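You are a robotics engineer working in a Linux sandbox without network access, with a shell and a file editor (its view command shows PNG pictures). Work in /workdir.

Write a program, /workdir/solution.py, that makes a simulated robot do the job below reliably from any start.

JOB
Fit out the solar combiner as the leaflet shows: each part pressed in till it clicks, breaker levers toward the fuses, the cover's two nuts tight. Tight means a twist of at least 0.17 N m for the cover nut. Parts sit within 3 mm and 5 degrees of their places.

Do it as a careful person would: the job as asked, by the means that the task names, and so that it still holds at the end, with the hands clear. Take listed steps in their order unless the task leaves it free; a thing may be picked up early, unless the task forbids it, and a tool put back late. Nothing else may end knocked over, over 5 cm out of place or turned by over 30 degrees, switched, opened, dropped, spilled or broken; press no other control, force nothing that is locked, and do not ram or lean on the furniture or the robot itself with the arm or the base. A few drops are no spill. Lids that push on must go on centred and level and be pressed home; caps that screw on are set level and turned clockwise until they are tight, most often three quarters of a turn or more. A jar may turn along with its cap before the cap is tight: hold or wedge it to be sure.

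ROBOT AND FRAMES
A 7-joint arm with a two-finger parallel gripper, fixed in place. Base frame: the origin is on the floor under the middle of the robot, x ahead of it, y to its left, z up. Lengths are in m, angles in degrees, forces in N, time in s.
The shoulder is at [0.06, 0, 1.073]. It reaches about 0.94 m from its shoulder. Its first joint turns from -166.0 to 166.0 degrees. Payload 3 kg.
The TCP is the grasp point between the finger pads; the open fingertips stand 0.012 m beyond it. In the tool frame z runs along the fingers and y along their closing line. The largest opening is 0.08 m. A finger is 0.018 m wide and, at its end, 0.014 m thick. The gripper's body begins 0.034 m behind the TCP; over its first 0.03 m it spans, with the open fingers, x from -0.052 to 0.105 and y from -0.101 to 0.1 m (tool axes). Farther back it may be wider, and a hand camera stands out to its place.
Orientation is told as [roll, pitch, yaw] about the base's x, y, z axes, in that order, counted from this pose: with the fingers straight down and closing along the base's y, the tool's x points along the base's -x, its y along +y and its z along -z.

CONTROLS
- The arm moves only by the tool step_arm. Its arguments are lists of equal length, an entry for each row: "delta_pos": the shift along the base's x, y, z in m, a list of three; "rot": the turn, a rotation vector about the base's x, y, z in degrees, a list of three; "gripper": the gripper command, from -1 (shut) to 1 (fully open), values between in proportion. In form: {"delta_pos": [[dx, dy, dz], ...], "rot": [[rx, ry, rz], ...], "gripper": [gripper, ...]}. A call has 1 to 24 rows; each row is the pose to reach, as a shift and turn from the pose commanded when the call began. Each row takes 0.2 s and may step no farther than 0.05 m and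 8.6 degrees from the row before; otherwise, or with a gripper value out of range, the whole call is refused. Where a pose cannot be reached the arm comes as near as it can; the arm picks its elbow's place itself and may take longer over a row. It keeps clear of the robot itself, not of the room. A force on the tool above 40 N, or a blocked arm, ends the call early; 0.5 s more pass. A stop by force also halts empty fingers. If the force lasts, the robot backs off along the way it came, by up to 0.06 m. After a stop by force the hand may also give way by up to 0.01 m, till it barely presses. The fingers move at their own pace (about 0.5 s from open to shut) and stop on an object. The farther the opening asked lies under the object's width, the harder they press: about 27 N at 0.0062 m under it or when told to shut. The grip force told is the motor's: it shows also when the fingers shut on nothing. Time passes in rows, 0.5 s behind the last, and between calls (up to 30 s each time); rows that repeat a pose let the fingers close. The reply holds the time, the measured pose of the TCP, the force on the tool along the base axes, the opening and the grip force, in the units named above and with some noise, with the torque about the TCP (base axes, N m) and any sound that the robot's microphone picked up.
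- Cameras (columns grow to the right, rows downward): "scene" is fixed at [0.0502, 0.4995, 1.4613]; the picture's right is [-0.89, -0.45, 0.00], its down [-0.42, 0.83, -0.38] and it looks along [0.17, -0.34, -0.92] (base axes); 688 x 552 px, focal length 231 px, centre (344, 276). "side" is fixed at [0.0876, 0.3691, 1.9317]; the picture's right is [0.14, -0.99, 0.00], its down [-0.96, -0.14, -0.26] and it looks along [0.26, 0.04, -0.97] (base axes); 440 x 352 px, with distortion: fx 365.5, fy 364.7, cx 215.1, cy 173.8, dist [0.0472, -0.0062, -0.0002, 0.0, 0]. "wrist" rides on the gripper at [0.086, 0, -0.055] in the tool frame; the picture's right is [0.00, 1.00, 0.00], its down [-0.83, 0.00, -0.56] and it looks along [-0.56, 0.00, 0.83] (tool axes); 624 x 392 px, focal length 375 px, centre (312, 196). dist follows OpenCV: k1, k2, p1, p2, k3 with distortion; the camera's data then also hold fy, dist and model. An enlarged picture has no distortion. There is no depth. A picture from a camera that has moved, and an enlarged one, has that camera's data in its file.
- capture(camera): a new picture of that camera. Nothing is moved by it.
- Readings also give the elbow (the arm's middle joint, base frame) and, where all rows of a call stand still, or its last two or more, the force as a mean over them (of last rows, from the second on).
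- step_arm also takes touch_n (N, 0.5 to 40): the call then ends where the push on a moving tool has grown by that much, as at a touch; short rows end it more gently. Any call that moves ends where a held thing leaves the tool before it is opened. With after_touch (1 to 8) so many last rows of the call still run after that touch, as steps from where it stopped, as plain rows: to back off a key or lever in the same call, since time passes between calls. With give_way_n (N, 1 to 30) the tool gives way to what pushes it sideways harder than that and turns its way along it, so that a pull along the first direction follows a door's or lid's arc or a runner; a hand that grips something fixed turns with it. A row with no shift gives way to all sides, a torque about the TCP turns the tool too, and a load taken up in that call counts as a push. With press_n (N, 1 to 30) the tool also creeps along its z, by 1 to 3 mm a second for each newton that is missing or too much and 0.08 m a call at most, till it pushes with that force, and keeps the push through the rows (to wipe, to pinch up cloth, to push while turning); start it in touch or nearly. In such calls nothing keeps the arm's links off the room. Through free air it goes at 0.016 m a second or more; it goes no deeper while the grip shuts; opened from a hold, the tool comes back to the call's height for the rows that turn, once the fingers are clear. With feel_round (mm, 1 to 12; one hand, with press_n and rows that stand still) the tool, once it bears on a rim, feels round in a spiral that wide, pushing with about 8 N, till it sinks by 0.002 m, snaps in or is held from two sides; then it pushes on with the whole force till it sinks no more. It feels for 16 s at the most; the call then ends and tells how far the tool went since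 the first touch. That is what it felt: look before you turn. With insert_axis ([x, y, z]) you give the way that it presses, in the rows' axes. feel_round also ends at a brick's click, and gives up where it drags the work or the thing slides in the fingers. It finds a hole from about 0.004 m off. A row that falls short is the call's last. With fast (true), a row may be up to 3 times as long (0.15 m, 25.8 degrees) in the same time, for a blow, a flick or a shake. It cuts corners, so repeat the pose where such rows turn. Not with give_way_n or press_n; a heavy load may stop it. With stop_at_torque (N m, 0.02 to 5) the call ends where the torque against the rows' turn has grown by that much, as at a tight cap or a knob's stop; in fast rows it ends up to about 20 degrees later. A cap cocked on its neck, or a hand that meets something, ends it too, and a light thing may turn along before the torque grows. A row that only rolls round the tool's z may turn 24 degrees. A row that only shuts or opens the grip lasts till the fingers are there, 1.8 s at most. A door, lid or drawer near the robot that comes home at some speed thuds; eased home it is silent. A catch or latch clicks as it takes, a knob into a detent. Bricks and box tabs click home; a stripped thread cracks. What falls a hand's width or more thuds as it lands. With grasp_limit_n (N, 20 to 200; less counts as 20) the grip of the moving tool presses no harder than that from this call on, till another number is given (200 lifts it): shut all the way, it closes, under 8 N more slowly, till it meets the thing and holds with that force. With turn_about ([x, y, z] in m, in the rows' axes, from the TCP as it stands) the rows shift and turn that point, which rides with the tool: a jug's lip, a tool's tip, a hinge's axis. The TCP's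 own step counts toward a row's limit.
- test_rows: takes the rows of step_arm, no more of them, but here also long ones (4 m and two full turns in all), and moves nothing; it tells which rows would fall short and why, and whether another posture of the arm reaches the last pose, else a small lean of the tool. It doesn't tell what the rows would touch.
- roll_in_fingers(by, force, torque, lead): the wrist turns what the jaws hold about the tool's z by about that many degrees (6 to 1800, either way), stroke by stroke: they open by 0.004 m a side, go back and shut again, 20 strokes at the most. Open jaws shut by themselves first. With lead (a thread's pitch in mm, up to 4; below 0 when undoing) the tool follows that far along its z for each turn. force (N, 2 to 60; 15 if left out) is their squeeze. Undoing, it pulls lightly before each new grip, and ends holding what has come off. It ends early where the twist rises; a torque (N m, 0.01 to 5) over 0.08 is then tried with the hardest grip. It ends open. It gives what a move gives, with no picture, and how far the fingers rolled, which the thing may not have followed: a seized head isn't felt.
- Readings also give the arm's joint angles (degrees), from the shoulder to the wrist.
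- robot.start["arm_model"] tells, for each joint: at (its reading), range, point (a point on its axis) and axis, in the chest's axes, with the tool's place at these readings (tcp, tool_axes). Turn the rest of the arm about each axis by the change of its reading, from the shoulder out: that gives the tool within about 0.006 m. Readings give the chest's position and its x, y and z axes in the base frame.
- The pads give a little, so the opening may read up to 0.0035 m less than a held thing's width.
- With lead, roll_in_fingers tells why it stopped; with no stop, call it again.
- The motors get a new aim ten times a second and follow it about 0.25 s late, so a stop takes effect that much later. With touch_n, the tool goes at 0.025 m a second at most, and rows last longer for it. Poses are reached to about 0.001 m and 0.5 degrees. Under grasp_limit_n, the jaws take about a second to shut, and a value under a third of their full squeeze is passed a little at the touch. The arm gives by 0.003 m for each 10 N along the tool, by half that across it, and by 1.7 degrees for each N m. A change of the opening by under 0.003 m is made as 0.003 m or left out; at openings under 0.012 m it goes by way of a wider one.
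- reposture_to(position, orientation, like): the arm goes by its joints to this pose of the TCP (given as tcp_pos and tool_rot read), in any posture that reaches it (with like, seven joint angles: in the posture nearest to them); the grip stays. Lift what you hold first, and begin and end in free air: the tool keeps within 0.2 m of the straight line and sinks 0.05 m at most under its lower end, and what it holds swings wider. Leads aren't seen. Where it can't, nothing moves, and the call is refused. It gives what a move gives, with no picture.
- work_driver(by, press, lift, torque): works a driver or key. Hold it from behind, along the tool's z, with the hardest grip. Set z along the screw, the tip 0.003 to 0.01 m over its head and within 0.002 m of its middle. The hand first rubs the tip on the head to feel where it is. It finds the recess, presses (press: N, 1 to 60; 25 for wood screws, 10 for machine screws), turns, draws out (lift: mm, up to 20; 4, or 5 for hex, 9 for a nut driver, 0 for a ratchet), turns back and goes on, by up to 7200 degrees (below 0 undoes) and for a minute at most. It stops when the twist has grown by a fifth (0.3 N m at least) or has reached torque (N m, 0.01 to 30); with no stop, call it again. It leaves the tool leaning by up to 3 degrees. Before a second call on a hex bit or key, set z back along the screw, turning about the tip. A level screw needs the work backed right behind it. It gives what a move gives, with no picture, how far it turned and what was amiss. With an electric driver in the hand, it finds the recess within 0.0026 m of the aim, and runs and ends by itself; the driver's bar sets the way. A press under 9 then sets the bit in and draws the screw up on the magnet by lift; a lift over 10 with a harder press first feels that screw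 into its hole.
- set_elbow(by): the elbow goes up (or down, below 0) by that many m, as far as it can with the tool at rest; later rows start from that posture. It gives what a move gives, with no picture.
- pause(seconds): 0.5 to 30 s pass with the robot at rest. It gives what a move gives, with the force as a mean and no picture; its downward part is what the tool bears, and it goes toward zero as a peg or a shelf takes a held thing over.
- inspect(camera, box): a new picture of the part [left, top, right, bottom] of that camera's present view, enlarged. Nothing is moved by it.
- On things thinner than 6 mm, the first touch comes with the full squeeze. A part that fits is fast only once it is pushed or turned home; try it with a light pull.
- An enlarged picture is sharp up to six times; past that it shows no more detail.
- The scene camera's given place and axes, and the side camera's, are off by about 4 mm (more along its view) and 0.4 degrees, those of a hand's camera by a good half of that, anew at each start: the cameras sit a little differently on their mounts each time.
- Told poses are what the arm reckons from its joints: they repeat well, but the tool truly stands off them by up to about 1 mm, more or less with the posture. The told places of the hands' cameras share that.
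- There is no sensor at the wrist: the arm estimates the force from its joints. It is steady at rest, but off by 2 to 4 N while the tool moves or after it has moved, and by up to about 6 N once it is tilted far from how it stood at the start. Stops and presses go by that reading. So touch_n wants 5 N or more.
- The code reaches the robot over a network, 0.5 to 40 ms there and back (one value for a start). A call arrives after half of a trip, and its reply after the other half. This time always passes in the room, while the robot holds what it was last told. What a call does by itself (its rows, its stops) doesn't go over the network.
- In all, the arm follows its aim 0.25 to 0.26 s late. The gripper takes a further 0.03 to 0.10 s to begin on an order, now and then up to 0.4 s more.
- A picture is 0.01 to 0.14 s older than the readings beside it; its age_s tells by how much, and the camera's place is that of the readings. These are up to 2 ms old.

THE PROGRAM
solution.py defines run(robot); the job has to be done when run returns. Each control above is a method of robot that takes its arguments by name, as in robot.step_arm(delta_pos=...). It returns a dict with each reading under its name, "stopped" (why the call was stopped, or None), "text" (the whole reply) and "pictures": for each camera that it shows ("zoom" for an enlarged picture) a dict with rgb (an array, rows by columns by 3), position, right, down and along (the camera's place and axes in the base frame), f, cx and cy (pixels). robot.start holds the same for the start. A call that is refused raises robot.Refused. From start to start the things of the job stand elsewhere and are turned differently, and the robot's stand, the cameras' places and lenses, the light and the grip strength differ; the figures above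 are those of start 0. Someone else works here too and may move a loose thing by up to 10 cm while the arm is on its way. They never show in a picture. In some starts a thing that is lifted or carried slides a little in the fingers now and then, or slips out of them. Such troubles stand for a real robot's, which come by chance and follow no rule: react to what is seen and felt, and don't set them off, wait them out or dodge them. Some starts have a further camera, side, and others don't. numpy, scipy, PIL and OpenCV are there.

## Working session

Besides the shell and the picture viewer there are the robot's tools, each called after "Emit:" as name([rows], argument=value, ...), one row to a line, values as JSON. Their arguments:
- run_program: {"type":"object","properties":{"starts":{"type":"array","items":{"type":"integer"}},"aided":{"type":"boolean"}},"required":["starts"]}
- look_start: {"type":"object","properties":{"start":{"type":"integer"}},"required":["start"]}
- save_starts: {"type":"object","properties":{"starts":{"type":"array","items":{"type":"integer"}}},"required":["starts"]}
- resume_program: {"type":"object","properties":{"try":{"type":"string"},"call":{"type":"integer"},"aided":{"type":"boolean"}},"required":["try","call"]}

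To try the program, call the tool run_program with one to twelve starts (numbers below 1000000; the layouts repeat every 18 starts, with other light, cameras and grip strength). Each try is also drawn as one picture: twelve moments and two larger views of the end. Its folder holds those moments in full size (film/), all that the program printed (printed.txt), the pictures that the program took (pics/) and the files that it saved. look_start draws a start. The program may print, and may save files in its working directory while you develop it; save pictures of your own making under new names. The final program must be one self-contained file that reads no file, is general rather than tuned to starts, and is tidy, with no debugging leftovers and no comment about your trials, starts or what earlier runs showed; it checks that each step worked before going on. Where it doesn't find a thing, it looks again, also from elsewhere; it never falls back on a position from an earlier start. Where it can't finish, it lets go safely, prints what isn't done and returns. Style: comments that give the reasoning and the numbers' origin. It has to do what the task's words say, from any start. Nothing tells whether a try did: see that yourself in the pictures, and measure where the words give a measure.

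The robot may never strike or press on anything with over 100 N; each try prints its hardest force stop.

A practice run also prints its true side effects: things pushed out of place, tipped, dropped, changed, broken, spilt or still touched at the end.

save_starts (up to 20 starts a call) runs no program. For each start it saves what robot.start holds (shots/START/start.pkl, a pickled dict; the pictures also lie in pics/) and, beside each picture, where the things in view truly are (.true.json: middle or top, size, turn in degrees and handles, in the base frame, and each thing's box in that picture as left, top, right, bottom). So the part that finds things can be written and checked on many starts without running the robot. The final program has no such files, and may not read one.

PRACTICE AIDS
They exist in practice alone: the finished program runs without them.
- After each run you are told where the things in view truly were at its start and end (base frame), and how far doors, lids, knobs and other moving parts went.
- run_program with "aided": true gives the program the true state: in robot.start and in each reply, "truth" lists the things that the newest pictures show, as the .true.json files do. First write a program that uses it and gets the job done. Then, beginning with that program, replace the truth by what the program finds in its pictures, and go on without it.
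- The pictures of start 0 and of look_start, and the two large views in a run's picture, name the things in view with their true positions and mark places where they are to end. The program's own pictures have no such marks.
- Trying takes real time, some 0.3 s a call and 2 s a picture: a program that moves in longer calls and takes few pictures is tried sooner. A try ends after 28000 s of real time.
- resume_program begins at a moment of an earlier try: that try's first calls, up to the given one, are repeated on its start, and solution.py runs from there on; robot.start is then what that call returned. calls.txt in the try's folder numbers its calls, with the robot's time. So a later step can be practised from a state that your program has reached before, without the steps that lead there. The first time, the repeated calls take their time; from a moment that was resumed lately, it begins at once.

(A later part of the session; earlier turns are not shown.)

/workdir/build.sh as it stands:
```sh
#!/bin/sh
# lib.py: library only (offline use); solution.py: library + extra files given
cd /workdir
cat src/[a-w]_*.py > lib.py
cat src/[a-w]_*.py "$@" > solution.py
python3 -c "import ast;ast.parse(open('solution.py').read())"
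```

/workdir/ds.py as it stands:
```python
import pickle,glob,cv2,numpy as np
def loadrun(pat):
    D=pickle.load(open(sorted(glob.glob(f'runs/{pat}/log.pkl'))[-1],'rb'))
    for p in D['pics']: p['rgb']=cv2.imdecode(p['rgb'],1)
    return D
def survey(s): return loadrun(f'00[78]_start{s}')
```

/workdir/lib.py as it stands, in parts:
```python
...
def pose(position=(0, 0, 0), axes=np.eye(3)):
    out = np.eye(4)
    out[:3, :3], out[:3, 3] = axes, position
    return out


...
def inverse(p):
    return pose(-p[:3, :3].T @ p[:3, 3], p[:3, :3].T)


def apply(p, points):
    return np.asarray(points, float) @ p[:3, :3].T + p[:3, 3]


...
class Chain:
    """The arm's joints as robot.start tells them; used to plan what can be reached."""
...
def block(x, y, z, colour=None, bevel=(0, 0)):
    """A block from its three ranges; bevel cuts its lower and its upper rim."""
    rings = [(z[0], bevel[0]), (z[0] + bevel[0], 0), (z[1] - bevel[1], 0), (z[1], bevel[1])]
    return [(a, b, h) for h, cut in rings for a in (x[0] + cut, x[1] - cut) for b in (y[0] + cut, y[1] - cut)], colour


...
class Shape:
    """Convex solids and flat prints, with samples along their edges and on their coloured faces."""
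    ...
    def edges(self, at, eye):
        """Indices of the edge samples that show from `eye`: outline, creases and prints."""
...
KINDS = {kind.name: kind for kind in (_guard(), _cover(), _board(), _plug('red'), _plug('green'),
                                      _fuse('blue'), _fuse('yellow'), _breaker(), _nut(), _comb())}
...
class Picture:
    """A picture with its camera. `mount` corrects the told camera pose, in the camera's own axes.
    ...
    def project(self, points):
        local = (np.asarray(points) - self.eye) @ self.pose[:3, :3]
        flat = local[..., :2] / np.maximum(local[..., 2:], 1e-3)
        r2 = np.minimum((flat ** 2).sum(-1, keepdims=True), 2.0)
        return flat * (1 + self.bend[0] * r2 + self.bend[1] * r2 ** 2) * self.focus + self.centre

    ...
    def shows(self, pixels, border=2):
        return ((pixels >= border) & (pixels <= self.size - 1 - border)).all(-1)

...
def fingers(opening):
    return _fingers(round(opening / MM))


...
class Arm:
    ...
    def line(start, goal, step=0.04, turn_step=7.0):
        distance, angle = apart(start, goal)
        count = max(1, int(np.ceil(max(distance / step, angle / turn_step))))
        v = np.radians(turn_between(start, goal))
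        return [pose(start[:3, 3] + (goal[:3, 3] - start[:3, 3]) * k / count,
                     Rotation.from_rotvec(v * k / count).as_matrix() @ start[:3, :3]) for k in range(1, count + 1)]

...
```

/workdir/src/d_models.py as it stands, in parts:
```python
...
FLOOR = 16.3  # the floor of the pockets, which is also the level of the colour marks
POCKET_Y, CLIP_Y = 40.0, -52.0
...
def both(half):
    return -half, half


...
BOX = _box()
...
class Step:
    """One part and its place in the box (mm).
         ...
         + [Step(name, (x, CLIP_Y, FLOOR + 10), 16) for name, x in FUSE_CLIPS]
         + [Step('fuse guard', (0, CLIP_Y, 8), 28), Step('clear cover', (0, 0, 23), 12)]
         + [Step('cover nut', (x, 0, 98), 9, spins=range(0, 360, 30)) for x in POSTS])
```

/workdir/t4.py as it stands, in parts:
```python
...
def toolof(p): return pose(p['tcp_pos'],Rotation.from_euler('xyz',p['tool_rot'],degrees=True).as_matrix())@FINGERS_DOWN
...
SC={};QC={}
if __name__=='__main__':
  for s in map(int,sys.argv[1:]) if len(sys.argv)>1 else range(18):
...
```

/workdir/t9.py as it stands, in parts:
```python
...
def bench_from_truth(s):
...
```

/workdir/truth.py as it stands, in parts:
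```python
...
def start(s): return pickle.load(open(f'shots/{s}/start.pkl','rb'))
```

```bash
cd /workdir; cat > tr.sh <<'EOF'
#!/bin/sh
# tr.sh RUN [full] : compact trace
f=runs/$1/trace.txt
sed -n '/=====/,$p' $f | grep -E "^## |stopped|click|press|feel|roll|thud|sound" | sed 's/ ||.*//; s/, /,/g; s/-0\.0\b/0/g; s/\b0\.0\b/0/g; s/## //' | cut -c1-${2:-330}
EOF
chmod +x tr.sh; ./tr.sh 010_start2 | grep -vE "^(grip|chose)" | head -170
```

```text
===== 0 red plug 29
top 0.15 [0.39 0.41 0.54]
move 0 0 0.045 False
hover (0.7,'[-0.6,0,0][0,0.3,-0.4]','true-est [-1.5,-0.3,-0.5] z 0.749 yaw -54.0')
[33] t78.2  (3,[0.5,-0.7,-5.5]) {'touch_n': 6} z0.756 F[0,-2.0,1.3] M[0.24,-0.08,0.04] w0.0442 g41.9 ["stopped in row 3: the force on the tool changed by as much as was asked; the commanded pose now lies on the row's line,as far along as the tool got"]
top 0.67 [0.32 0.34 0.99]
TROUBLE the red plug cannot be reached
move 0 0 0.045 False
hover (0.68,'[0.1,0.3,-0.2][-0.2,-1.3,-0.2]','true-est [0.3,0.4,-0.3] z 0.749 yaw 26.0')
[56] t129.3  (3,[0.6,-0.6,-5.8]) {'touch_n': 6} z0.7561 F[-0.6,1.4,1.7] M[-0.17,-0.08,0.19] w0.0442 g41.5 ["stopped in row 2: the force on the tool changed by as much as was asked; the commanded pose now lies on the row's line,as far along as the tool got"]
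move -31 60 0.045 False
hover (0.79,'[0.1,-0.2,0.2][0.2,-0.5,-0.3]','true-est [-0.7,1.0,-0.3] z 0.749 yaw 86.0')
move -1 0 0.018000000000000002 True
hover (0.86,'[-0.1,1.0,0][-1.0,0.1,0.1]','true-est [0.5,-0.3,0.1] z 0.767 yaw -160.0')
box 0.93 [0.1,0.3,0.2][0,0,0]
box 0.93 [-0.2,0.4,0.1][0,0,0]
[92] t181.8  (10,[0.1,0.1,-18.4]) {'touch_n': 8} z0.8091 F[-1.0,-0.4,-0.8] M[-0.24,-0.23,0.18] w0.0174 g42.0 ["stopped in row 7: the force on the tool changed by as much as was asked; the commanded pose now lies on the row's line,as far along as the tool got"]
down [0.3,0.6,6.3][0.2,0.1,0.1]
[93] t189.8  (5,[0,0,0]) {'press_n': 25,'feel_round': 3,'insert_axis': [0,0,-1]} z0.8032 F[-2.0,-0.9,2.1] M[-0.36,-0.24,0.16] w0.0174 g41.9 ['the tool went since the first touch: [0.0002,-0.0017,-0.0051]','heard: snap','stopped in row 5: it sank and bears again,or is held from two sides; the commanded pose is now the measured on
pressed [0.1,0.3,0.4][1.1,1.7,0.7]
seen [0.1,-0.2,0.3][0.8,1.9,1.0]
left true-est [0.3,-0.3,0.4] z 0.784 yaw 136.0
===== 1 green plug 114
top 0.04 [0.57 0.59 0.61]
move 53 -40 0.045 False
hover (0.8,'[0.4,-0.2,-0.5][0,-2.6,0]','true-est [-0.1,0.1,-0.1] z 0.749 yaw -25.0')
move 1 0 0.045 True
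hover (0.88,'[1.3,0,-0.5][-0.1,-1.7,0.4]','true-est [0,-0.3,0.5] z 0.767 yaw 39.0')
box 0.89 [-0.1,0,0.1][0,0,0]
box 0.93 [-0.3,0.2,0.1][0,0,0]
[135] t250.3  (9,[-0.1,0.4,-17.8]) {'touch_n': 8} z0.8106 F[-1.2,2.9,1.9] M[-0.15,-0.08,0.15] w0.0445 g42.3 ["stopped in row 5: the force on the tool changed by as much as was asked; the commanded pose now lies on the row's line,as far along as the tool got"]
down [0.6,-0.2,9.6][0.2,0,0.2]
[136] t253.8  (5,[0,0,0]) {'press_n': 25,'feel_round': 3,'insert_axis': [0,0,-1]} z0.8011 F[-0.3,-1.6,3.7] M[0.04,0.14,0.13] w0.0445 g42.1 ['the tool went since the first touch: [-0.0006,0.0003,-0.0081]','heard: snap','stopped in row 5: it sank and bears again,or is held from two sides; the commanded pose is now the measured one
pressed [0.6,-0.1,0.1][0,0.9,0]
seen [3.5,-0.2,1.4][-0.1,-3.7,0]
left true-est [-0.7,0.4,-0.6] z 0.783 yaw -45.0
===== 2 red plug 142
TROUBLE the red plug cannot be reached
TROUBLE the red plug cannot be reached
TROUBLE the red plug cannot be reached
===== 3 breaker 180
move 0 0 0.045 True
hover (0.72,'[-0.8,-0.1,-0.4][-0.8,0.4,-0.3]','true-est [0.1,-0.6,0.5] z 0.777 yaw -57.0')
box 0.96 [-0.2,0.2,0.1][0,0,0]
box 0.95 [-0.3,0.2,0.1][0,0,-0.1]
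down [-0.6,0.2,0.6][0,0,-0.4]
[173] t330.6  (5,[0,0,0]) {'press_n': 25,'feel_round': 3,'insert_axis': [0,0,-1]} z0.8181 F[1.5,1.0,0.5] M[-0.11,0.24,0.18] w0.0447 g42.3 ['the tool went since the first touch: [0.0001,-0.0016,-0.0011]','heard: snap','stopped in row 5: it sank and bears again,or is held from two sides; the commanded pose is now the measured one'
pressed [0.3,1.0,-0.3][1.6,0.2,-0.1]
seen [-3.3,1.1,0.5][1.8,4.9,-0.8]
left true-est [-0.2,-0.4,-0.6] z 0.793 yaw -45.0
===== 4 breaker 196
move 0 0 0.045 True
hover (0.66,'[-0.9,0,-0.6][-0.7,0.3,-0.5]','true-est [0.6,-0.4,0.6] z 0.777 yaw -42.0')
box 0.95 [-0.1,-0.2,0.4][0,0,-0.1]
box 0.96 [-0.1,0.1,0.3][0,0,0]
[195] t358.5  (9,[0.4,0.2,-17.3]) {'touch_n': 8} z0.8253 F[0,0.7,1.6] M[-0.1,-0.13,0.21] w0.0447 g42.0 ["stopped in row 7: the force on the tool changed by as much as was asked; the commanded pose now lies on the row's line,as far along as the tool got"]
down [-0.9,0,7.0][0,0,0.1]
[196] t360.9  (5,[0,0,0]) {'press_n': 25,'feel_round': 3,'insert_axis': [0,0,-1]} z0.8175 F[-0.4,-0.3,1.3] M[-0.22,-0.06,0.3] w0.0447 g42.4 ['the tool went since the first touch: [0.0003,-0.0015,-0.0073]','heard: snap','stopped in row 5: it sank and bears again,or is held from two sides; the commanded pose is now the measured on
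pressed [-0.6,-0.1,-0.8][0.4,0.8,-0.7]
seen [-3.9,0.7,0][1.2,5.1,-0.7]
left true-est [-0.5,-0.4,-0.6] z 0.793 yaw -45.0
===== 5 breaker 209
move 0 0 0.045 True
hover (0.69,'[-1.2,-0.1,-0.5][-0.5,0.9,-0.1]','true-est [0,-0.7,0.5] z 0.777 yaw -77.0')
box 0.96 [0,0,0.1][0,0,-0.1]
box 0.92 [-0.1,-0.1,0.2][0,0,0]
[218] t386.9  (10,[-0.4,-0.5,-18.0]) {'touch_n': 8} z0.8191 F[-2.0,0.4,1.2] M[-0.11,-0.26,0.18] w0.0447 g41.4 ["stopped in row 10: the force on the tool changed by as much as was asked; the commanded pose now lies on the row's line,as far along as the tool got"]
down [-0.9,0.1,0.8][0,0.2,-0.1]
[219] t393.9  (5,[0,0,0]) {'press_n': 25,'feel_round': 3,'insert_axis': [0,0,-1]} z0.8175 F[2.1,1.1,0] M[-0.24,0.34,-0.06] w0.0447 g42.1 ['the tool went since the first touch: [0.0001,-0.001,-0.0011]','heard: snap','stopped in row 5: it sank and bears again,or is held from two sides; the commanded pose is now the measured one']
pressed [0.1,1.2,-0.8][1.4,0.3,-0.1]
seen [-0.6,0.4,-0.6][0.8,0.8,-0.1]
left true-est [-0.8,-0.4,-0.6] z 0.793 yaw -45.0
===== 6 comb bar 223
move 1 0 0.0195 False
hover (np.float64(0.72),'[0.1,0.6,1.0][0.3,-0.1,-0.1]','true-est [0.7,-0.2,0.5] z 0.746 yaw -147.0')
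move 50 -40 0.058 True
hover (0.68,'[0.3,-0.3,-0.4][-0.4,-0.2,-0.2]','true-est [-0.8,-0.5,0] z 0.746 yaw -127.0')
box 0 [0,0,0][0,0,0]
box 0 [0,0,0][0,0,0]
down [0.2,0.5,6.2][0.1,0.1,0.1]
left true-est [-0.5,-0.3,0.1] z 0.814 yaw -45.0
===== 7 blue fuse 242
move 0 0 0.0143 True
hover (0.78,'[0.3,0.1,-0.2][-0.1,0,-0.6]','true-est [-0.3,0.2,0.2] z 0.755 yaw -43.0')
box 0.94 [-0.3,0.5,0.3][0,0,0]
box 0.96 [-0.3,0.1,0.2][0,0,0]
[280] t479.1  (11,[-0.6,0.5,-21.8]) {'touch_n': 8} z0.7819 F[1.0,-2.3,0.6] M[-0.19,-0.12,0.2] w0.0125 g42.1 ["stopped in row 8: the force on the tool changed by as much as was asked; the commanded pose now lies on the row's line,as far along as the tool got"]
down [0.1,0.2,6.2][-0.2,0.2,0.1]
[281] t482.4  (5,[0,0,0]) {'press_n': 25,'feel_round': 3,'insert_axis': [0,0,-1]} z0.7754 F[-1.0,-2.1,1.9] M[-0.06,-0.28,0.2] w0.0125 g41.9 ['the tool went since the first touch: [0.0001,0.0001,-0.0047]','heard: snap','stopped in row 5: it sank and bears again,or is held from two sides; the commanded pose is now the measured one
pressed [0.4,0.1,-0.3][-0.3,0,-0.1]
seen [0.1,0.2,-0.4][-1.3,0,-0.3]
left true-est [-0.4,-0.2,0.4] z 0.767 yaw 135.0
===== 8 yellow fuse 256
move 0 0 0.0143 True
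hover (0.69,'[0.4,-0.3,-0.1][0.5,0,-0.5]','true-est [-0.5,-0.4,0.3] z 0.755 yaw -43.0')
box 0.91 [-0.2,0.5,0.1][0,0,0.1]
box 0.92 [-0.2,0.4,0.4][0,0,-0.2]
[303] t507.0  (11,[-0.4,0.3,-21.6]) {'touch_n': 8} z0.7829 F[0.2,-1.8,1.1] M[-0.02,-0.08,0.1] w0.0125 g43.0 ["stopped in row 7: the force on the tool changed by as much as was asked; the commanded pose now lies on the row's line,as far along as the tool got"]
down [-0.1,0.3,6.8][-0.4,0,-0.1]
[304] t513.4  (5,[0,0,0]) {'press_n': 25,'feel_round': 3,'insert_axis': [0,0,-1]} z0.7746 F[-1.5,-1.7,2.6] M[0.11,-0.16,0.11] w0.0127 g42.1 ['the tool went since the first touch: [0.0001,-0.0001,-0.0056]','heard: snap','stopped in row 5: it sank and bears again,or is held from two sides; the commanded pose is now the measured on
pressed [-0.2,0.3,-1.5][1.9,0.2,-0.1]
seen [-0.2,0.1,-1.3][4.1,0.2,-0.1]
left true-est [-0.6,0.4,0.4] z 0.767 yaw -45.0
===== 9 yellow fuse 269
move 0 0 0.0143 True
hover (0.8,'[0.6,-0.8,-0.2][0.3,0,0]','true-est [-0.2,-0.2,0.5] z 0.755 yaw -43.0')
box 0.91 [-0.1,0.3,0][0,0,0.1]
box 0.89 [-0.4,0.4,0][0,0,0]
[326] t537.0  (11,[0.5,-0.2,-21.7]) {'touch_n': 8} z0.7809 F[1.0,-2.5,0.2] M[0.05,0.11,-0.09] w0.0125 g41.9 ["stopped in row 10: the force on the tool changed by as much as was asked; the commanded pose now lies on the row's line,as far along as the tool got"]
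down [0.1,-0.6,5.1][-0.1,0.1,-0.1]
[327] t541.9  (5,[0,0,0]) {'press_n': 25,'feel_round': 3,'insert_axis': [0,0,-1]} z0.7758 F[0.3,-0.4,2.4] M[-0.15,-0.07,0.03] w0.0125 g42.2 ['the tool went since the first touch: [-0.0003,-0.0002,-0.005]','heard: snap','stopped in row 5: it sank and bears again,or is held from two sides; the commanded pose is now the measured on
pressed [0.3,-0.1,0][0.3,0.2,0.1]
seen [0.1,-0.1,0.1][0.1,0.2,-0.2]
left true-est [-0.1,0.4,0.4] z 0.767 yaw -45.0
===== 10 blue fuse 281
move 0 0 0.0143 True
hover (0.76,'[0.3,-0.2,-0.5][0.3,0,0.1]','true-est [0,-0.3,0.2] z 0.755 yaw -43.0')
box 0.87 [0,-0.1,-0.1][0,0,0]
box 0.88 [-0.1,0,0.2][0,0,0]
[350] t568.8  (11,[0.4,0.9,-21.7]) {'touch_n': 8} z0.7784 F[-0.9,0.5,-0.8] M[0,-0.19,0.21] w0.0127 g41.6 ["stopped in row 10: the force on the tool changed by as much as was asked; the commanded pose now lies on the row's line,as far along as the tool got"]
down [-0.1,-1.0,3.5][-0.2,0,-0.1]
[351] t572.0  (5,[0,0,0]) {'press_n': 25,'feel_round': 3,'insert_axis': [0,0,-1]} z0.7744 F[0.1,-0.8,2.5] M[0.04,-0.07,0.29] w0.0127 g41.7 ['the tool went since the first touch: [0.0002,0.0002,-0.0035]','heard: snap','stopped in row 5: it sank and bears again,or is held from two sides; the commanded pose is now the measured one'
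pressed [-0.2,-0.9,-0.5][1.5,0,0]
seen [0.1,-1.1,-0.5][1.5,0,-0.1]
left true-est [-1.0,0.4,0.4] z 0.767 yaw -45.0
===== 11 fuse guard 292
move 1 0 0.049 True
hover (0.76,'[-0.2,0.4,0.8][-0.3,0.2,0.1]','true-est [0,-1.0,-0.2] z 0.766 yaw 9.0')
box 0 [0,0,0][0,0,0]
box 0 [0,0,0][0,0,0]
[373] t599.0  (18,[0.4,0,-34.3]) {'touch_n': 8} z0.7946 F[-2.4,-0.4,1.9] M[-0.08,-0.22,0.14] w0.0494 g41.5 ["stopped in row 18: the force on the tool changed by as much as was asked; the commanded pose now lies on the row's line,as far along as the tool got"]
down [-0.2,0.7,-0.2][0.4,-0.1,0]
[374] t605.8  (5,[0,0,0]) {'press_n': 25,'feel_round': 3,'insert_axis': [0,0,-1]} z0.7931 F[-0.5,-0.3,2.5] M[-0.27,-0.31,0.2] w0.0494 g41.7 ['the tool went since the first touch: [-0.001,-0.0005,-0.0012]','heard: snap','stopped in row 5: it sank and bears again,or is held from two sides; the commanded pose is now the measured on
pressed [-0.3,0.2,-1.7][1.0,-0.1,-0.3]
seen [-0.3,0,-1.6][-0.3,0.2,-0.8]
left true-est [-0.3,-0.3,-2.3] z 0.772 yaw -45.0
===== 12 clear cover 306
move 1 0 0.03 True
hover (0.85,'[2.0,-0.7,-0.1][-0.9,-1.3,0.2]','true-est [-0.4,-0.5,0.3] z 0.787 yaw 54.0')
box 0 [0,0,0][0,0,0]
box 0 [0,0,0][0,0,0]
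[396] t631.2  (9,[0.2,0,-17.7]) {'touch_n': 8} z0.8554 F[-0.3,0.1,-2.2] M[-0.08,-0.14,0.11] w0.0299 g42.3 ["stopped in row 9: the force on the tool changed by as much as was asked; the commanded pose now lies on the row's line,as far along as the tool got"]
down [-0.4,-0.4,2.7][-0.2,0.2,0]
[397] t648.1  (5,[0,0,0]) {'press_n': 25,'feel_round': 3,'insert_axis': [0,0,-1]} z0.8549 F[-4.1,-1.2,6.8] M[-0.45,-0.37,0.12] w0.0299 g42.3 ['the tool went since the first touch: [-0.0001,0.0007,-0.0003]']
pressed [0.4,-0.4,2.2][0.3,0.2,-0.2]
seen [-1.3,-0.5,2.2][0.1,1.3,-0.3]
left true-est [-0.3,0.1,3.4] z 0.814 yaw 135.0
===== 13 cover nut 326
move 0 0 0.022 True
hover (0.71,'[0.4,0.4,-0.3][0.8,-1.3,22.3]','true-est [-0.6,-0.4,0.4] z 0.752 yaw -150.0')
box 0 [0,0,0][0,0,0]
box 0 [0,0,0][0,0,0]
[419] t673.0  (8,[0.3,-1.1,-14.2]) {'touch_n': 8} z0.8665 F[-0.7,-0.6,0.1] M[-0.05,-0.23,0.23] w0.0205 g42.1 ["stopped in row 4: the force on the tool changed by as much as was asked; the commanded pose now lies on the row's line,as far along as the tool got"]
down [0.3,0.2,8.4][0.3,0.2,-0.1]
[420] t723.7 roll_in_fingers  {'by': 900,'force': 15,'torque': 0.25,'lead': 1.0} z0.8633 F[-1.1,1.3,-0.9] M[-0.24,-0.23,0.05] w0.0328 g0.1 ['fingers rolled: 900.0','strokes: 6']
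rolled [0.5,0.3,5.2][-1.7,-0.2,179.1]
left true-est [-0.5,0.1,4.7] z 0.855 yaw 119.0
===== 14 cover nut 350
move -1 0 0.022 True
hover (0.73,'[0.1,-0.5,-0.1][-0.9,-0.6,-10.2]','true-est [-0.8,-0.3,0.2] z 0.752 yaw -36.0')
box 0 [0,0,0][0,0,0]
box 0 [0,0,0][0,0,0]
[440] t746.6  (8,[0,0.1,-15.1]) {'touch_n': 8} z0.8654 F[0.8,-0.3,-0.3] M[-0.15,0.09,0.28] w0.0208 g42.1 ["stopped in row 4: the force on the tool changed by as much as was asked; the commanded pose now lies on the row's line,as far along as the tool got"]
down [0,0.2,7.7][0.1,0,-0.1]
[441] t805.4 roll_in_fingers  {'by': 900,'force': 15,'torque': 0.25,'lead': 1.0} z0.8641 F[0.1,0.1,0.2] M[-0.24,-0.13,0.33] w0.0341 g0.1 ['fingers rolled: 900.0','strokes: 6']
rolled [-0.5,0.3,6.4][-0.7,0.7,-0.7]
left true-est [-0.1,0,4.7] z 0.855 yaw 39.0
```

```bash
cd /workdir && cat > tr.sh <<'EOF'
#!/bin/sh
# tr.sh RUN : compact trace
f=runs/$1/trace.txt
sed -n '/=====/,$p' $f | grep -E "^## |stopped|heard|press|feel|roll" | sed "s/ ||.*//; s/, /,/g; s/-0\.0\b/0/g; s/\b0\.0\b/0/g; s/## //; s/; the commanded pose[^\"']*\(row's line,as far along as the tool got\)\?//; s/s line,as far along as the tool got//; s/the force on the tool changed by as much as was asked/TOUCH/; s/it sank and bears again,or is held from two sides/SANK/; s/the tool went since the first touch/went/; s/stopped in row/row/; s/,'feel_round': \([0-9]*\),'insert_axis': \[0,0,-1\]/ feel\1/; s/ M\[[^]]*\]//; s/true-est/T/" | cut -c1-${2:-250}
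EOF
./tr.sh 010_start0 | grep -vE "^(grip|chose|box|hover|seen)" | head -150
```

```text
===== 0 red plug 34
top 0.51 [0.4  0.43 0.91]
move -19 70 0.045 False
[34] t79.7  (3,[-0.2,-0.2,-5.6]) {'touch_n': 6} z0.7863 F[-3.3,-2.9,-0.9] w0.0444 g25.9 ["row 3: TOUCH"]
move -1 0 0.018000000000000002 True
[53] t105.7  (10,[0.3,0.9,-18.4]) {'touch_n': 8} z0.8072 F[-1.6,-1.9,-2.2] w0.0178 g27.1 ["row 7: TOUCH"]
down [0,-0.8,5.9][-0.1,-0.3,0.3]
[54] t112.4  (5,[0,0,0]) {'press_n': 25 feel3} z0.8053 F[-1.7,-2.6,-0.8] w0.0178 g27.4 ['went: [-0.0005,-0.0019,-0.0011]','row 5: SANK']
pressed [-0.5,-0.2,4.0][-1.6,-1.0,0]
left T [2.7,-2.7,4.3] z 0.788 yaw 135.0
===== 1 green plug 65
TROUBLE no green plug is to be seen
top 0.42 [0.54 0.59 0.95]
move 0 0 0.045 False
TROUBLE the fingers missed the green plug
top 0.44 [0.52 0.57 0.97]
move -20 70 0.045 False
move 0 0 0.045 True
[122] t214.9  (10,[0.3,-0.8,-18.1]) {'touch_n': 8} z0.8082 F[-0.4,-1.2,-2.9] w0.0448 g27.1 ["row 8: TOUCH"]
down [-0.7,-0.2,6.5][-0.1,-0.1,-0.3]
[123] t222.3  (5,[0,0,0]) {'press_n': 25 feel3} z0.8024 F[-1.9,1.8,-8.6] w0.0448 g26.6 ['went: [0.0011,-0.0023,-0.005]','heard: snap','row 5: SANK']
pressed [0.1,0.4,0.8][1.0,1.9,-0.3]
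left T [1.0,-1.3,0.3] z 0.784 yaw -45.0
===== 2 red plug 124
top 0.6 [0.31 0.33 0.91]
move -18 70 0.045 False
move -1 0 0.045 True
[156] t270.6  (20,[322.3,-250.4,3.8])  z0.9151 F[-1.1,-1.1,-0.9] w0.0 g20.9 ['heard: thud','row 7: the held thing left the tool']
TROUBLE row 7: the held thing left the tool
top 0.53 [0.39 0.43 0.92]
move -19 70 0.045 False
move 0 0 0.045 True
[185] t315.3  (4,[0,0,50.0])  z0.8347 F[-2.7,-1.5,-2.5] w0.0 g21.2 ['row 4: the held thing left the tool']
TROUBLE row 4: the held thing left the tool
top 0.01 [0.33 0.34 0.35]
TROUBLE the red plug cannot be reached
===== 3 breaker 174
move 0 0 0.045 True
[210] t353.0  (10,[0.5,0.2,-18.0]) {'touch_n': 8} z0.8263 F[-2.9,-1.5,0.3] w0.0448 g26.9 ["row 7: TOUCH"]
down [-0.3,0.3,7.8][0.1,0.1,0.3]
[211] t355.8  (5,[0,0,0]) {'press_n': 25 feel3} z0.8177 F[-2.1,-0.4,-1.2] w0.0448 g27.1 ['went: [0.0003,-0.0007,-0.0084]','heard: snap','row 5: SANK']
pressed [-0.2,-0.5,-0.8][-0.3,0.7,0]
left T [0.1,-0.6,-0.7] z 0.793 yaw -45.0
===== 4 breaker 187
move 0 0 0.045 True
[233] t384.1  (10,[-0.5,-0.1,-18.6]) {'touch_n': 8} z0.8246 F[-3.4,0.6,-2.9] w0.0448 g27.3 ["row 8: TOUCH"]
down [-1.3,0.1,5.9][0.1,0.3,-0.1]
[234] t391.3  (5,[0,0,0]) {'press_n': 25 feel3} z0.8173 F[-1.8,-2.2,-2.7] w0.0448 g27.0 ['went: [-0.0003,-0.0015,-0.0012]','row 5: SANK']
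pressed [0,0.7,-1.4][1.6,0.1,-0.5]
[237] t393.0  (1,[0,0,0])  z0.8174 F[-2.0,-2.5,-1.7] w0.0548 g0.1 ['heard: snap']
left T [-0.2,-0.6,-0.7] z 0.793 yaw -45.0
===== 5 breaker 202
move 0 0 0.045 True
[256] t416.3  (9,[-0.1,0.3,-17.7]) {'touch_n': 8} z0.8262 F[0.4,-3.0,-2.3] w0.0448 g27.1 ["row 7: TOUCH"]
down [1.0,0.4,7.6][0.3,-0.3,-0.3]
[257] t419.4  (5,[0,0,0]) {'press_n': 25 feel3} z0.8175 F[-3.4,-2.5,0.8] w0.0448 g26.7 ['went: [-0.0017,0.0001,-0.0084]','heard: snap','row 5: SANK']
pressed [0.5,-0.2,-1.1][0.4,-0.9,0.6]
left T [-0.5,-0.7,-0.7] z 0.793 yaw -45.0
===== 6 comb bar 215
move 0 0 0.0195 False
[277] t448.3  (4,[-0.2,-0.6,-6.4]) {'touch_n': 6} z0.7529 F[-0.9,-0.5,0.7] w0.0192 g27.6 ["row 4: TOUCH"]
move 50 -40 0.058 True
down [-0.5,-0.6,6.1][-0.1,-0.2,-0.1]
left T [-0.2,-0.5,0] z 0.814 yaw -45.0
===== 7 blue fuse 240
move -1 0 0.0143 True
[321] t513.3  (11,[0,0,-21.5]) {'touch_n': 8} z0.7809 F[-1.0,-3.1,1.2] w0.0129 g26.9 ["row 9: TOUCH"]
down [-0.2,-1.0,5.4][-0.2,0.1,0.1]
[322] t518.4  (5,[0,0,0]) {'press_n': 25 feel3} z0.7756 F[-2.2,-2.7,3.1] w0.0129 g27.2 ['went: [-0.0001,-0.0002,-0.0054]','heard: snap','row 5: SANK']
pressed [-0.4,-0.5,0.1][0.3,-0.1,0.2]
left T [-0.1,-0.5,0.3] z 0.767 yaw -45.0
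===== 8 yellow fuse 254
move 0 0 0.0143 True
[345] t545.4  (11,[0.3,0.2,-21.9]) {'touch_n': 8} z0.7831 F[-1.4,-2.3,-0.5] w0.0126 g26.7 ["row 9: TOUCH"]
down [-0.1,-0.3,6.9][0.1,0,0.1]
[346] t552.9  (5,[0,0,0]) {'press_n': 25 feel3} z0.7768 F[-1.0,-1.8,1.1] w0.0126 g27.2 ['went: [-0.001,-0.0011,-0.0061]','heard: snap','row 5: SANK']
pressed [0.1,1.2,0.6][-0.2,0,0.1]
left T [0.4,-0.5,0.3] z 0.767 yaw -45.0
===== 9 yellow fuse 267
move 1 0 0.0143 True
[368] t575.5  (11,[-0.3,0.2,-21.4]) {'touch_n': 8} z0.7818 F[-0.3,-1.9,0.6] w0.0129 g27.0 ["row 9: TOUCH"]
down [0.2,-0.7,6.6][0,-0.1,0.1]
[369] t580.9  (5,[0,0,0]) {'press_n': 25 feel3} z0.7758 F[-1.5,-2.0,3.7] w0.0129 g27.3 ['went: [-0.0004,-0.0005,-0.0056]','heard: snap','row 5: SANK']
pressed [0.2,0.1,0.6][-0.1,-0.1,-0.1]
left T [0.2,0.2,0.3] z 0.767 yaw -45.0
===== 10 blue fuse 278
move 0 0 0.0143 True
[391] t606.1  (12,[0.5,-1.0,-22.2]) {'touch_n': 8} z0.7825 F[-1.1,-2.3,0.3] w0.0126 g27.2 ["row 10: TOUCH"]
down [0.5,-0.2,6.1][0,-0.1,0]
[392] t611.4  (5,[0,0,0]) {'press_n': 25 feel3} z0.777 F[-2.1,-2.2,0.6] w0.0129 g27.0 ['went: [-0.0004,-0.0004,-0.0056]','heard: snap','row 5: SANK']
pressed [0.4,0.3,0.6][-0.4,-0.2,0.2]
left T [0,-0.6,0.3] z 0.767 yaw -45.0
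===== 11 fuse guard 291
move 0 0 0.049 True
down [-0.4,0.8,-1.3][0.6,0,-0.2]
[417] t652.0  (5,[0,0,0]) {'press_n': 25 feel3} z0.7932 F[-1.8,-2.6,2.2] w0.0496 g26.6 ['went: [0.0001,-0.0006,-0.0011]','heard: snap','row 5: SANK']
pressed [0,0.3,-2.2][0.6,0.2,-0.4]
left T [-0.1,-0.5,-2.4] z 0.772 yaw 135.0
===== 12 clear cover 309
move 0 0 0.03 True
[432] t671.3  (17,[-290.1,161.8,11.6])  z0.9591 F[-1.2,-2.7,-2.3] w0.0 g21.0 ['heard: thud','row 7: the held thing left the tool']
TROUBLE row 7: the held thing left the tool
move 0 0 0.03 True
[442] t688.3  (4,[-0.1,0.4,-30.1]) {'touch_n': 8} z0.8287 F[-1.1,-3.6,-1.4] w0.0522 g0.0 ["row 4: TOUCH"]
[453] t700.6  (9,[0.2,-0.4,-17.7]) {'touch_n': 8} z0.8533 F[-2.3,-1.5,-4.0] w0.03 g26.3 ["row 9: TOUCH"]
down [-0.8,-0.2,0.8][-0.3,0.5,0.1]
[454] t717.5  (5,[0,0,0]) {'press_n': 25 feel3} z0.8531 F[-2.7,1.3,3.0] w0.03 g27.5 ['went: [-0.0001,-0.0016,0]']
pressed [-0.2,0.8,0.6][-0.4,-0.4,-0.3]
left T [0.7,-0.9,3.3] z 0.814 yaw -45.0
===== 13 cover nut 337
move 1 0 0.022 True
[470] t741.3  (19,[117.3,-167.6,82.1])  z0.8876 F[-1.0,-1.2,-1.8] w0.0 g18.9 ['heard: thud','row 15: the held thing left the tool']
TROUBLE row 15: the held thing left the tool
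TROUBLE the cover nut cannot be reached
TROUBLE the cover nut cannot be reached
===== 14 cover nut 355
TROUBLE the cover nut cannot be reached
TROUBLE the cover nut cannot be reached
TROUBLE the cover nut cannot be reached
```

View /workdir/runs/010_start2/film.png

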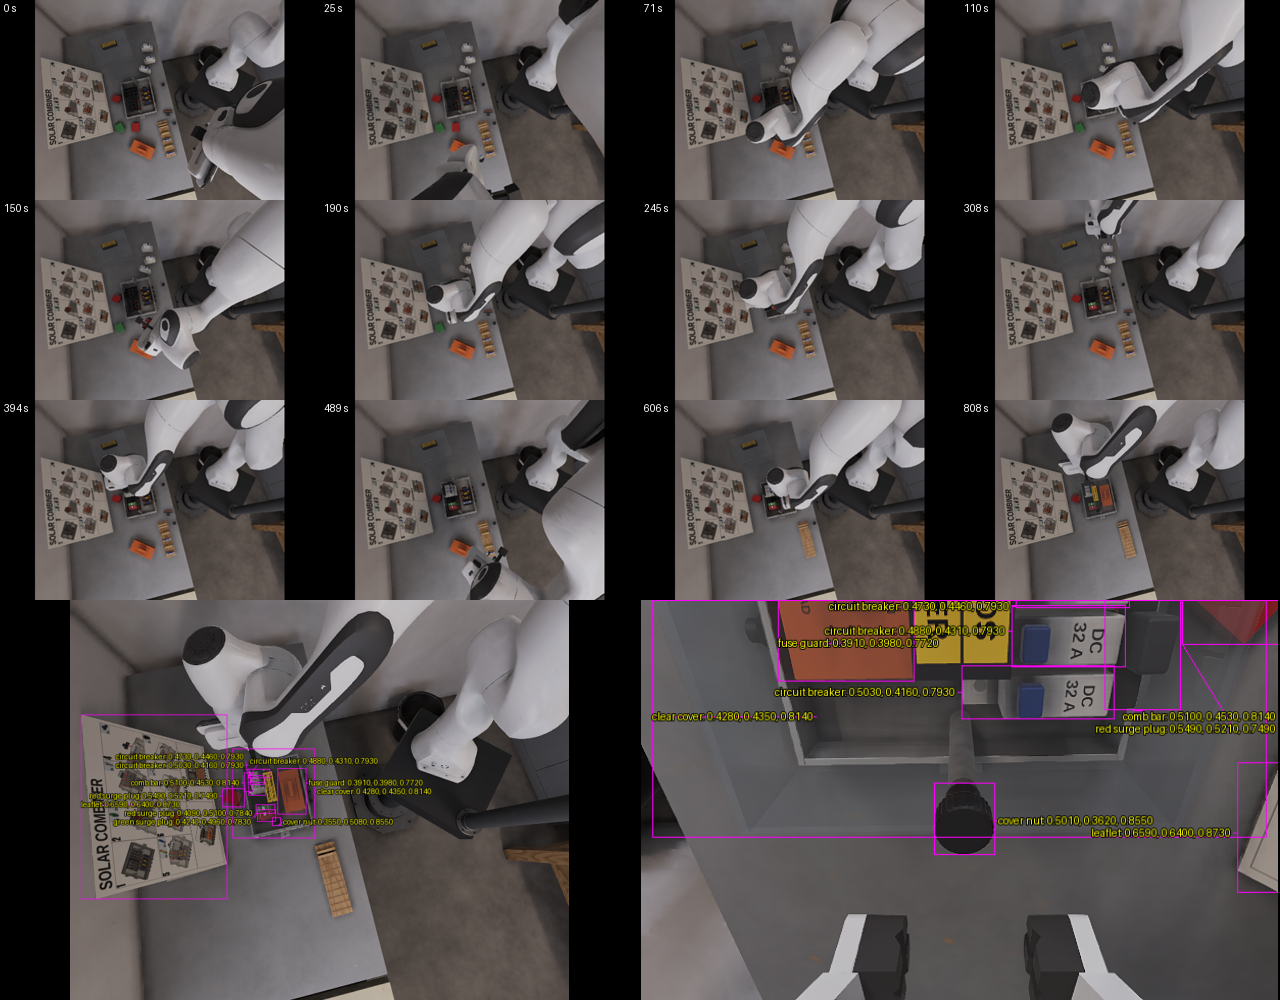

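```bash
cd /workdir
python3 - <<'EOF'
s=open('/workdir/src/d_models.py').read()
s=s.replace("Step('fuse guard', (0, CLIP_Y, 8), 28), Step('clear cover', (0, 0, 23), 12)","Step('fuse guard', (0, CLIP_Y, 5.7), 30), Step('clear cover', (0, 0, 26.4), 9)")
s=s.replace("Step('cover nut', (x, 0, 98), 9,","Step('cover nut', (x, 0, 101), 6,")
open('/workdir/src/d_models.py','w').write(s)
EOF
./build.sh
cat > t16.py <<'EOF'
import sys; a=sys.argv[1:]; sys.argv=['x','0']
exec(open('t9.py').read())
# plan view of every layout in the box frame
ims=[]
for s in range(18):
    B=bench_from_truth(s); C=Chain(start(s)); im=np.full((400,620,3),255,np.uint8); I=inverse(B.box)
    f=lambda p:np.round(np.c_[310+p[:,0]*550,190-p[:,1]*550]).astype(np.int32)
    for sh,at,col in [(BOX,B.box,(200,200,200)),(Shape([block(both(210),(0,150),(-6,0))]),B.leaflet,(200,230,250))]+[(t.kind.bulk,t.at,{'r':(0,0,255),'g':(0,160,0),'b':(255,100,0),'y':(0,200,220),'c':(0,0,0),'f':(0,140,255)}[t.kind.name[0]]) for t in B.things]:
        for c in sh.solids: cv2.polylines(im,[cv2.convexHull(f(apply(I@at,c)))],True,col,1)
    c=f(apply(I,[C.shoulder]))[0]
    for r in (.5,.8): cv2.circle(im,tuple(map(int,c)),int(r*550),(180,120,180),1)
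    cv2.line(im,(0,311),(620,311),(0,0,0),1); cv2.putText(im,str(s),(5,25),0,.9,(0,0,0),2); ims.append(im[:350])
cv2.imwrite('v/p.png',np.vstack([np.hstack(ims[k:k+3]) for k in range(0,18,3)]))
EOF
python3 t16.py
```

```text
(no output)
```

View /workdir/v/p.png

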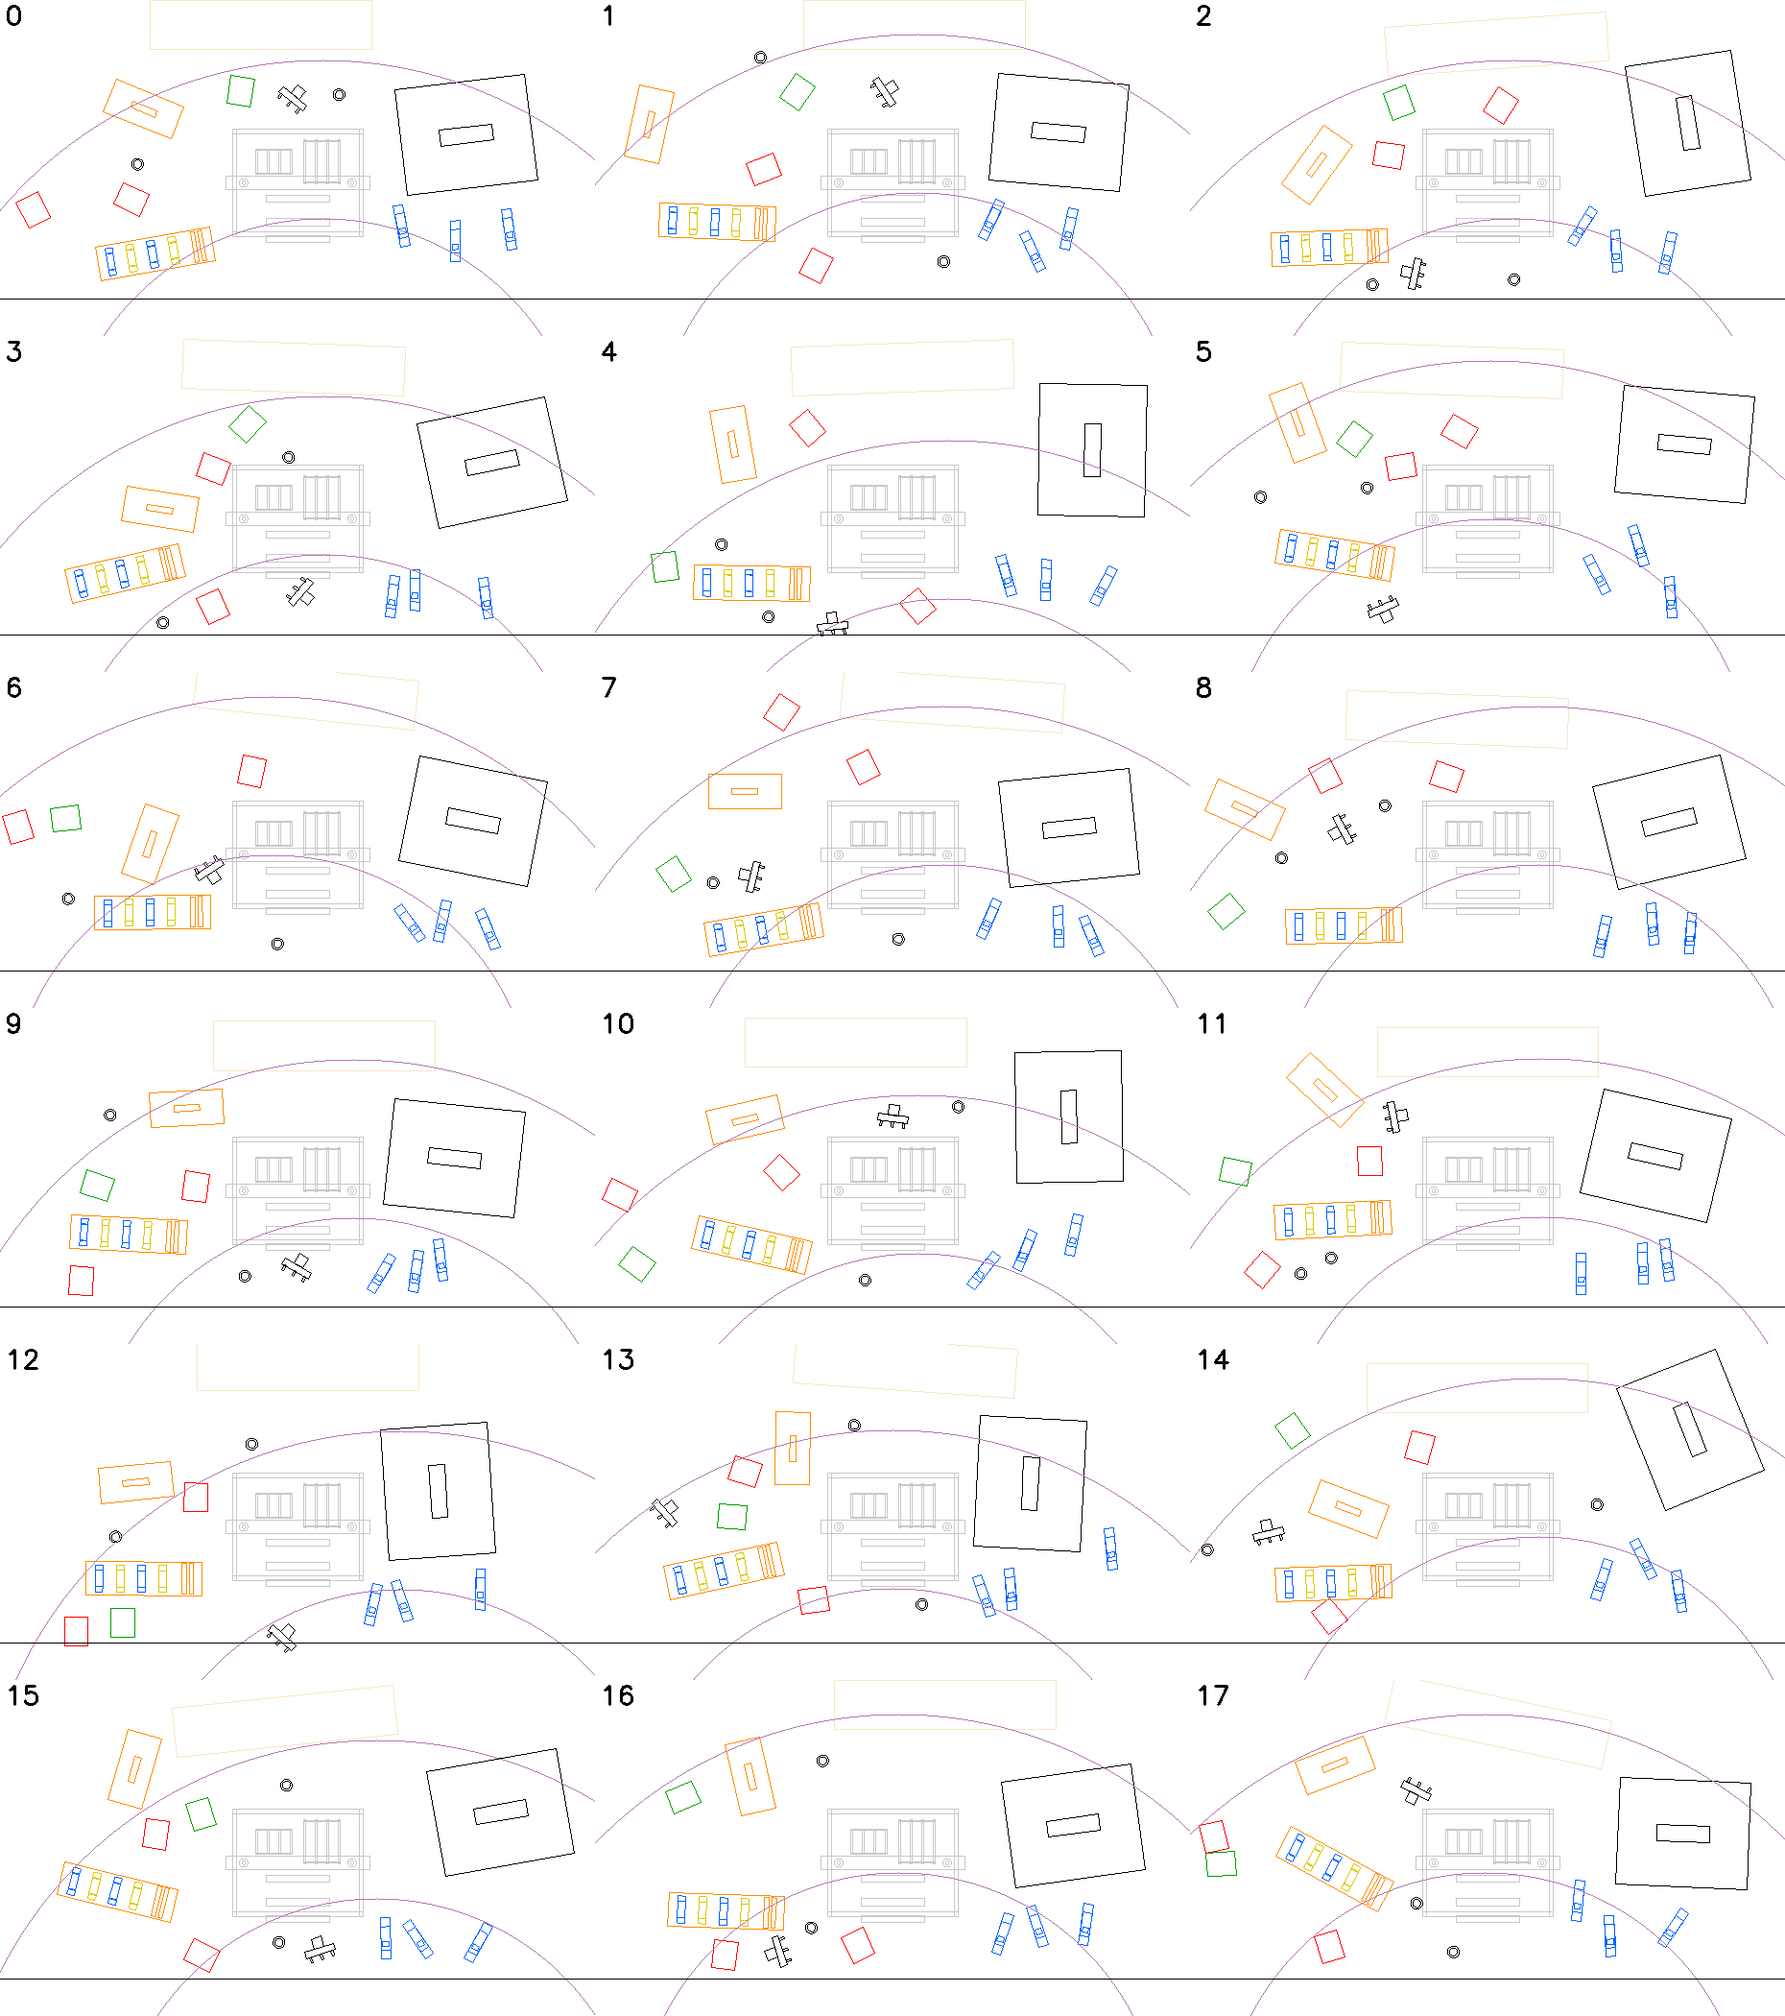

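```bash
cd /workdir && cat > fv.py <<'EOF'
# fv.py RUN [list | fit indices...] : overlays of logged fits (green = after, red = before)
import sys
from t4 import *
def fitpic(D,f):
    p=D['pics'][f['pic']]; return Picture(p,D['mount'],None,[(fingers(p['width']),toolof(p))])
def overlay(P,sh,ats,size=(620,400),gamma=.7):
    pts=[P.project(apply(at,sh.point[sh.edges(at,P.eye)])) for at in ats]; a=np.vstack(pts); a=a[P.shows(a,-10)]
    lo,hi=a.min(0)-12,a.max(0)+12; k=min(size[0]/(hi-lo)[0],size[1]/(hi-lo)[1]); c=(lo+hi)/2
    M=np.array([[k,0,size[0]/2-k*c[0]],[0,k,size[1]/2-k*c[1]]])
    im=cv2.warpAffine((255*(P.rgb[...,::-1].clip(0,255)/255)**gamma).astype(np.uint8),M,size,flags=cv2.INTER_CUBIC)
    for q,col in zip(pts,[(0,255,0),(255,0,255)]):
        for x,y in q*k+M[:,2]: cv2.circle(im,(round(x),round(y)),1,col,-1)
    return im
def sheet(ims,n=3):
    while len(ims)%n and len(ims)>n: ims.append(ims[0]*0)
    cv2.imwrite('v/p.png',np.vstack([np.hstack(ims[k:k+n]) for k in range(0,len(ims),n)]))
if __name__=='__main__':
    D=loadrun(sys.argv[1])
    if len(sys.argv)==2: print(' '.join(f"{i}:{f['what'][0]}{(f['kind'] or '')[-4:]}" for i,f in enumerate(D['fits']) if f['what']!='box'))
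    else:
        ims=[]
        for i in map(int,sys.argv[2:]):
            f=D['fits'][i]; im=overlay(fitpic(D,f),KINDS[f['kind']].shape if f['kind'] else BOX,[f['after']]); cv2.putText(im,str(i),(5,20),0,.7,(0,255,255),2); ims.append(im)
        sheet(ims)
EOF
python3 fv.py 010_start2
```

```text
0:hplug 1:gplug 2:gplug 3:hplug 4:gplug 5:gplug 6:hplug 7:gplug 8:gplug 9:hplug 10:gplug 11:gplug 13:gplug 15:gplug 16:lplug 17:hplug 18:gplug 19:gplug 20:hplug 21:gplug 22:gplug 24:gplug 26:gplug 27:lplug 28:haker 29:gaker 30:gaker 32:gaker 34:gaker 35:laker 36:haker 37:gaker 38:gaker 40:gaker 42:gaker 43:laker 44:haker 45:gaker 46:gaker 48:gaker 50:gaker 51:laker 52:h bar 53:g bar 54:g bar 55:h bar 56:g bar 57:g bar 59:g bar 61:l bar 62:hfuse 63:gfuse 64:gfuse 66:gfuse 68:gfuse 69:lfuse 70:hfuse 71:gfuse 72:gfuse 74:gfuse 76:gfuse 77:lfuse 78:hfuse 79:gfuse 80:gfuse 82:gfuse 84:gfuse 85:lfuse 86:hfuse 87:gfuse 88:gfuse 90:gfuse 92:gfuse 93:lfuse 94:huard 95:guard 96:guard 98:guard 100:guard 101:luard 102:hover 103:gover 104:gover 106:gover 108:gover 109:lover 110:h nut 111:g nut 112:g nut 114:g nut 116:l nut 117:h nut 118:g nut 119:g nut 121:g nut 123:l nut
```

```bash
cd /workdir && python3 fv.py 010_start2 1 13 24 32 53 59 66 98 106 114 61 27
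```

```text
(no output)
```

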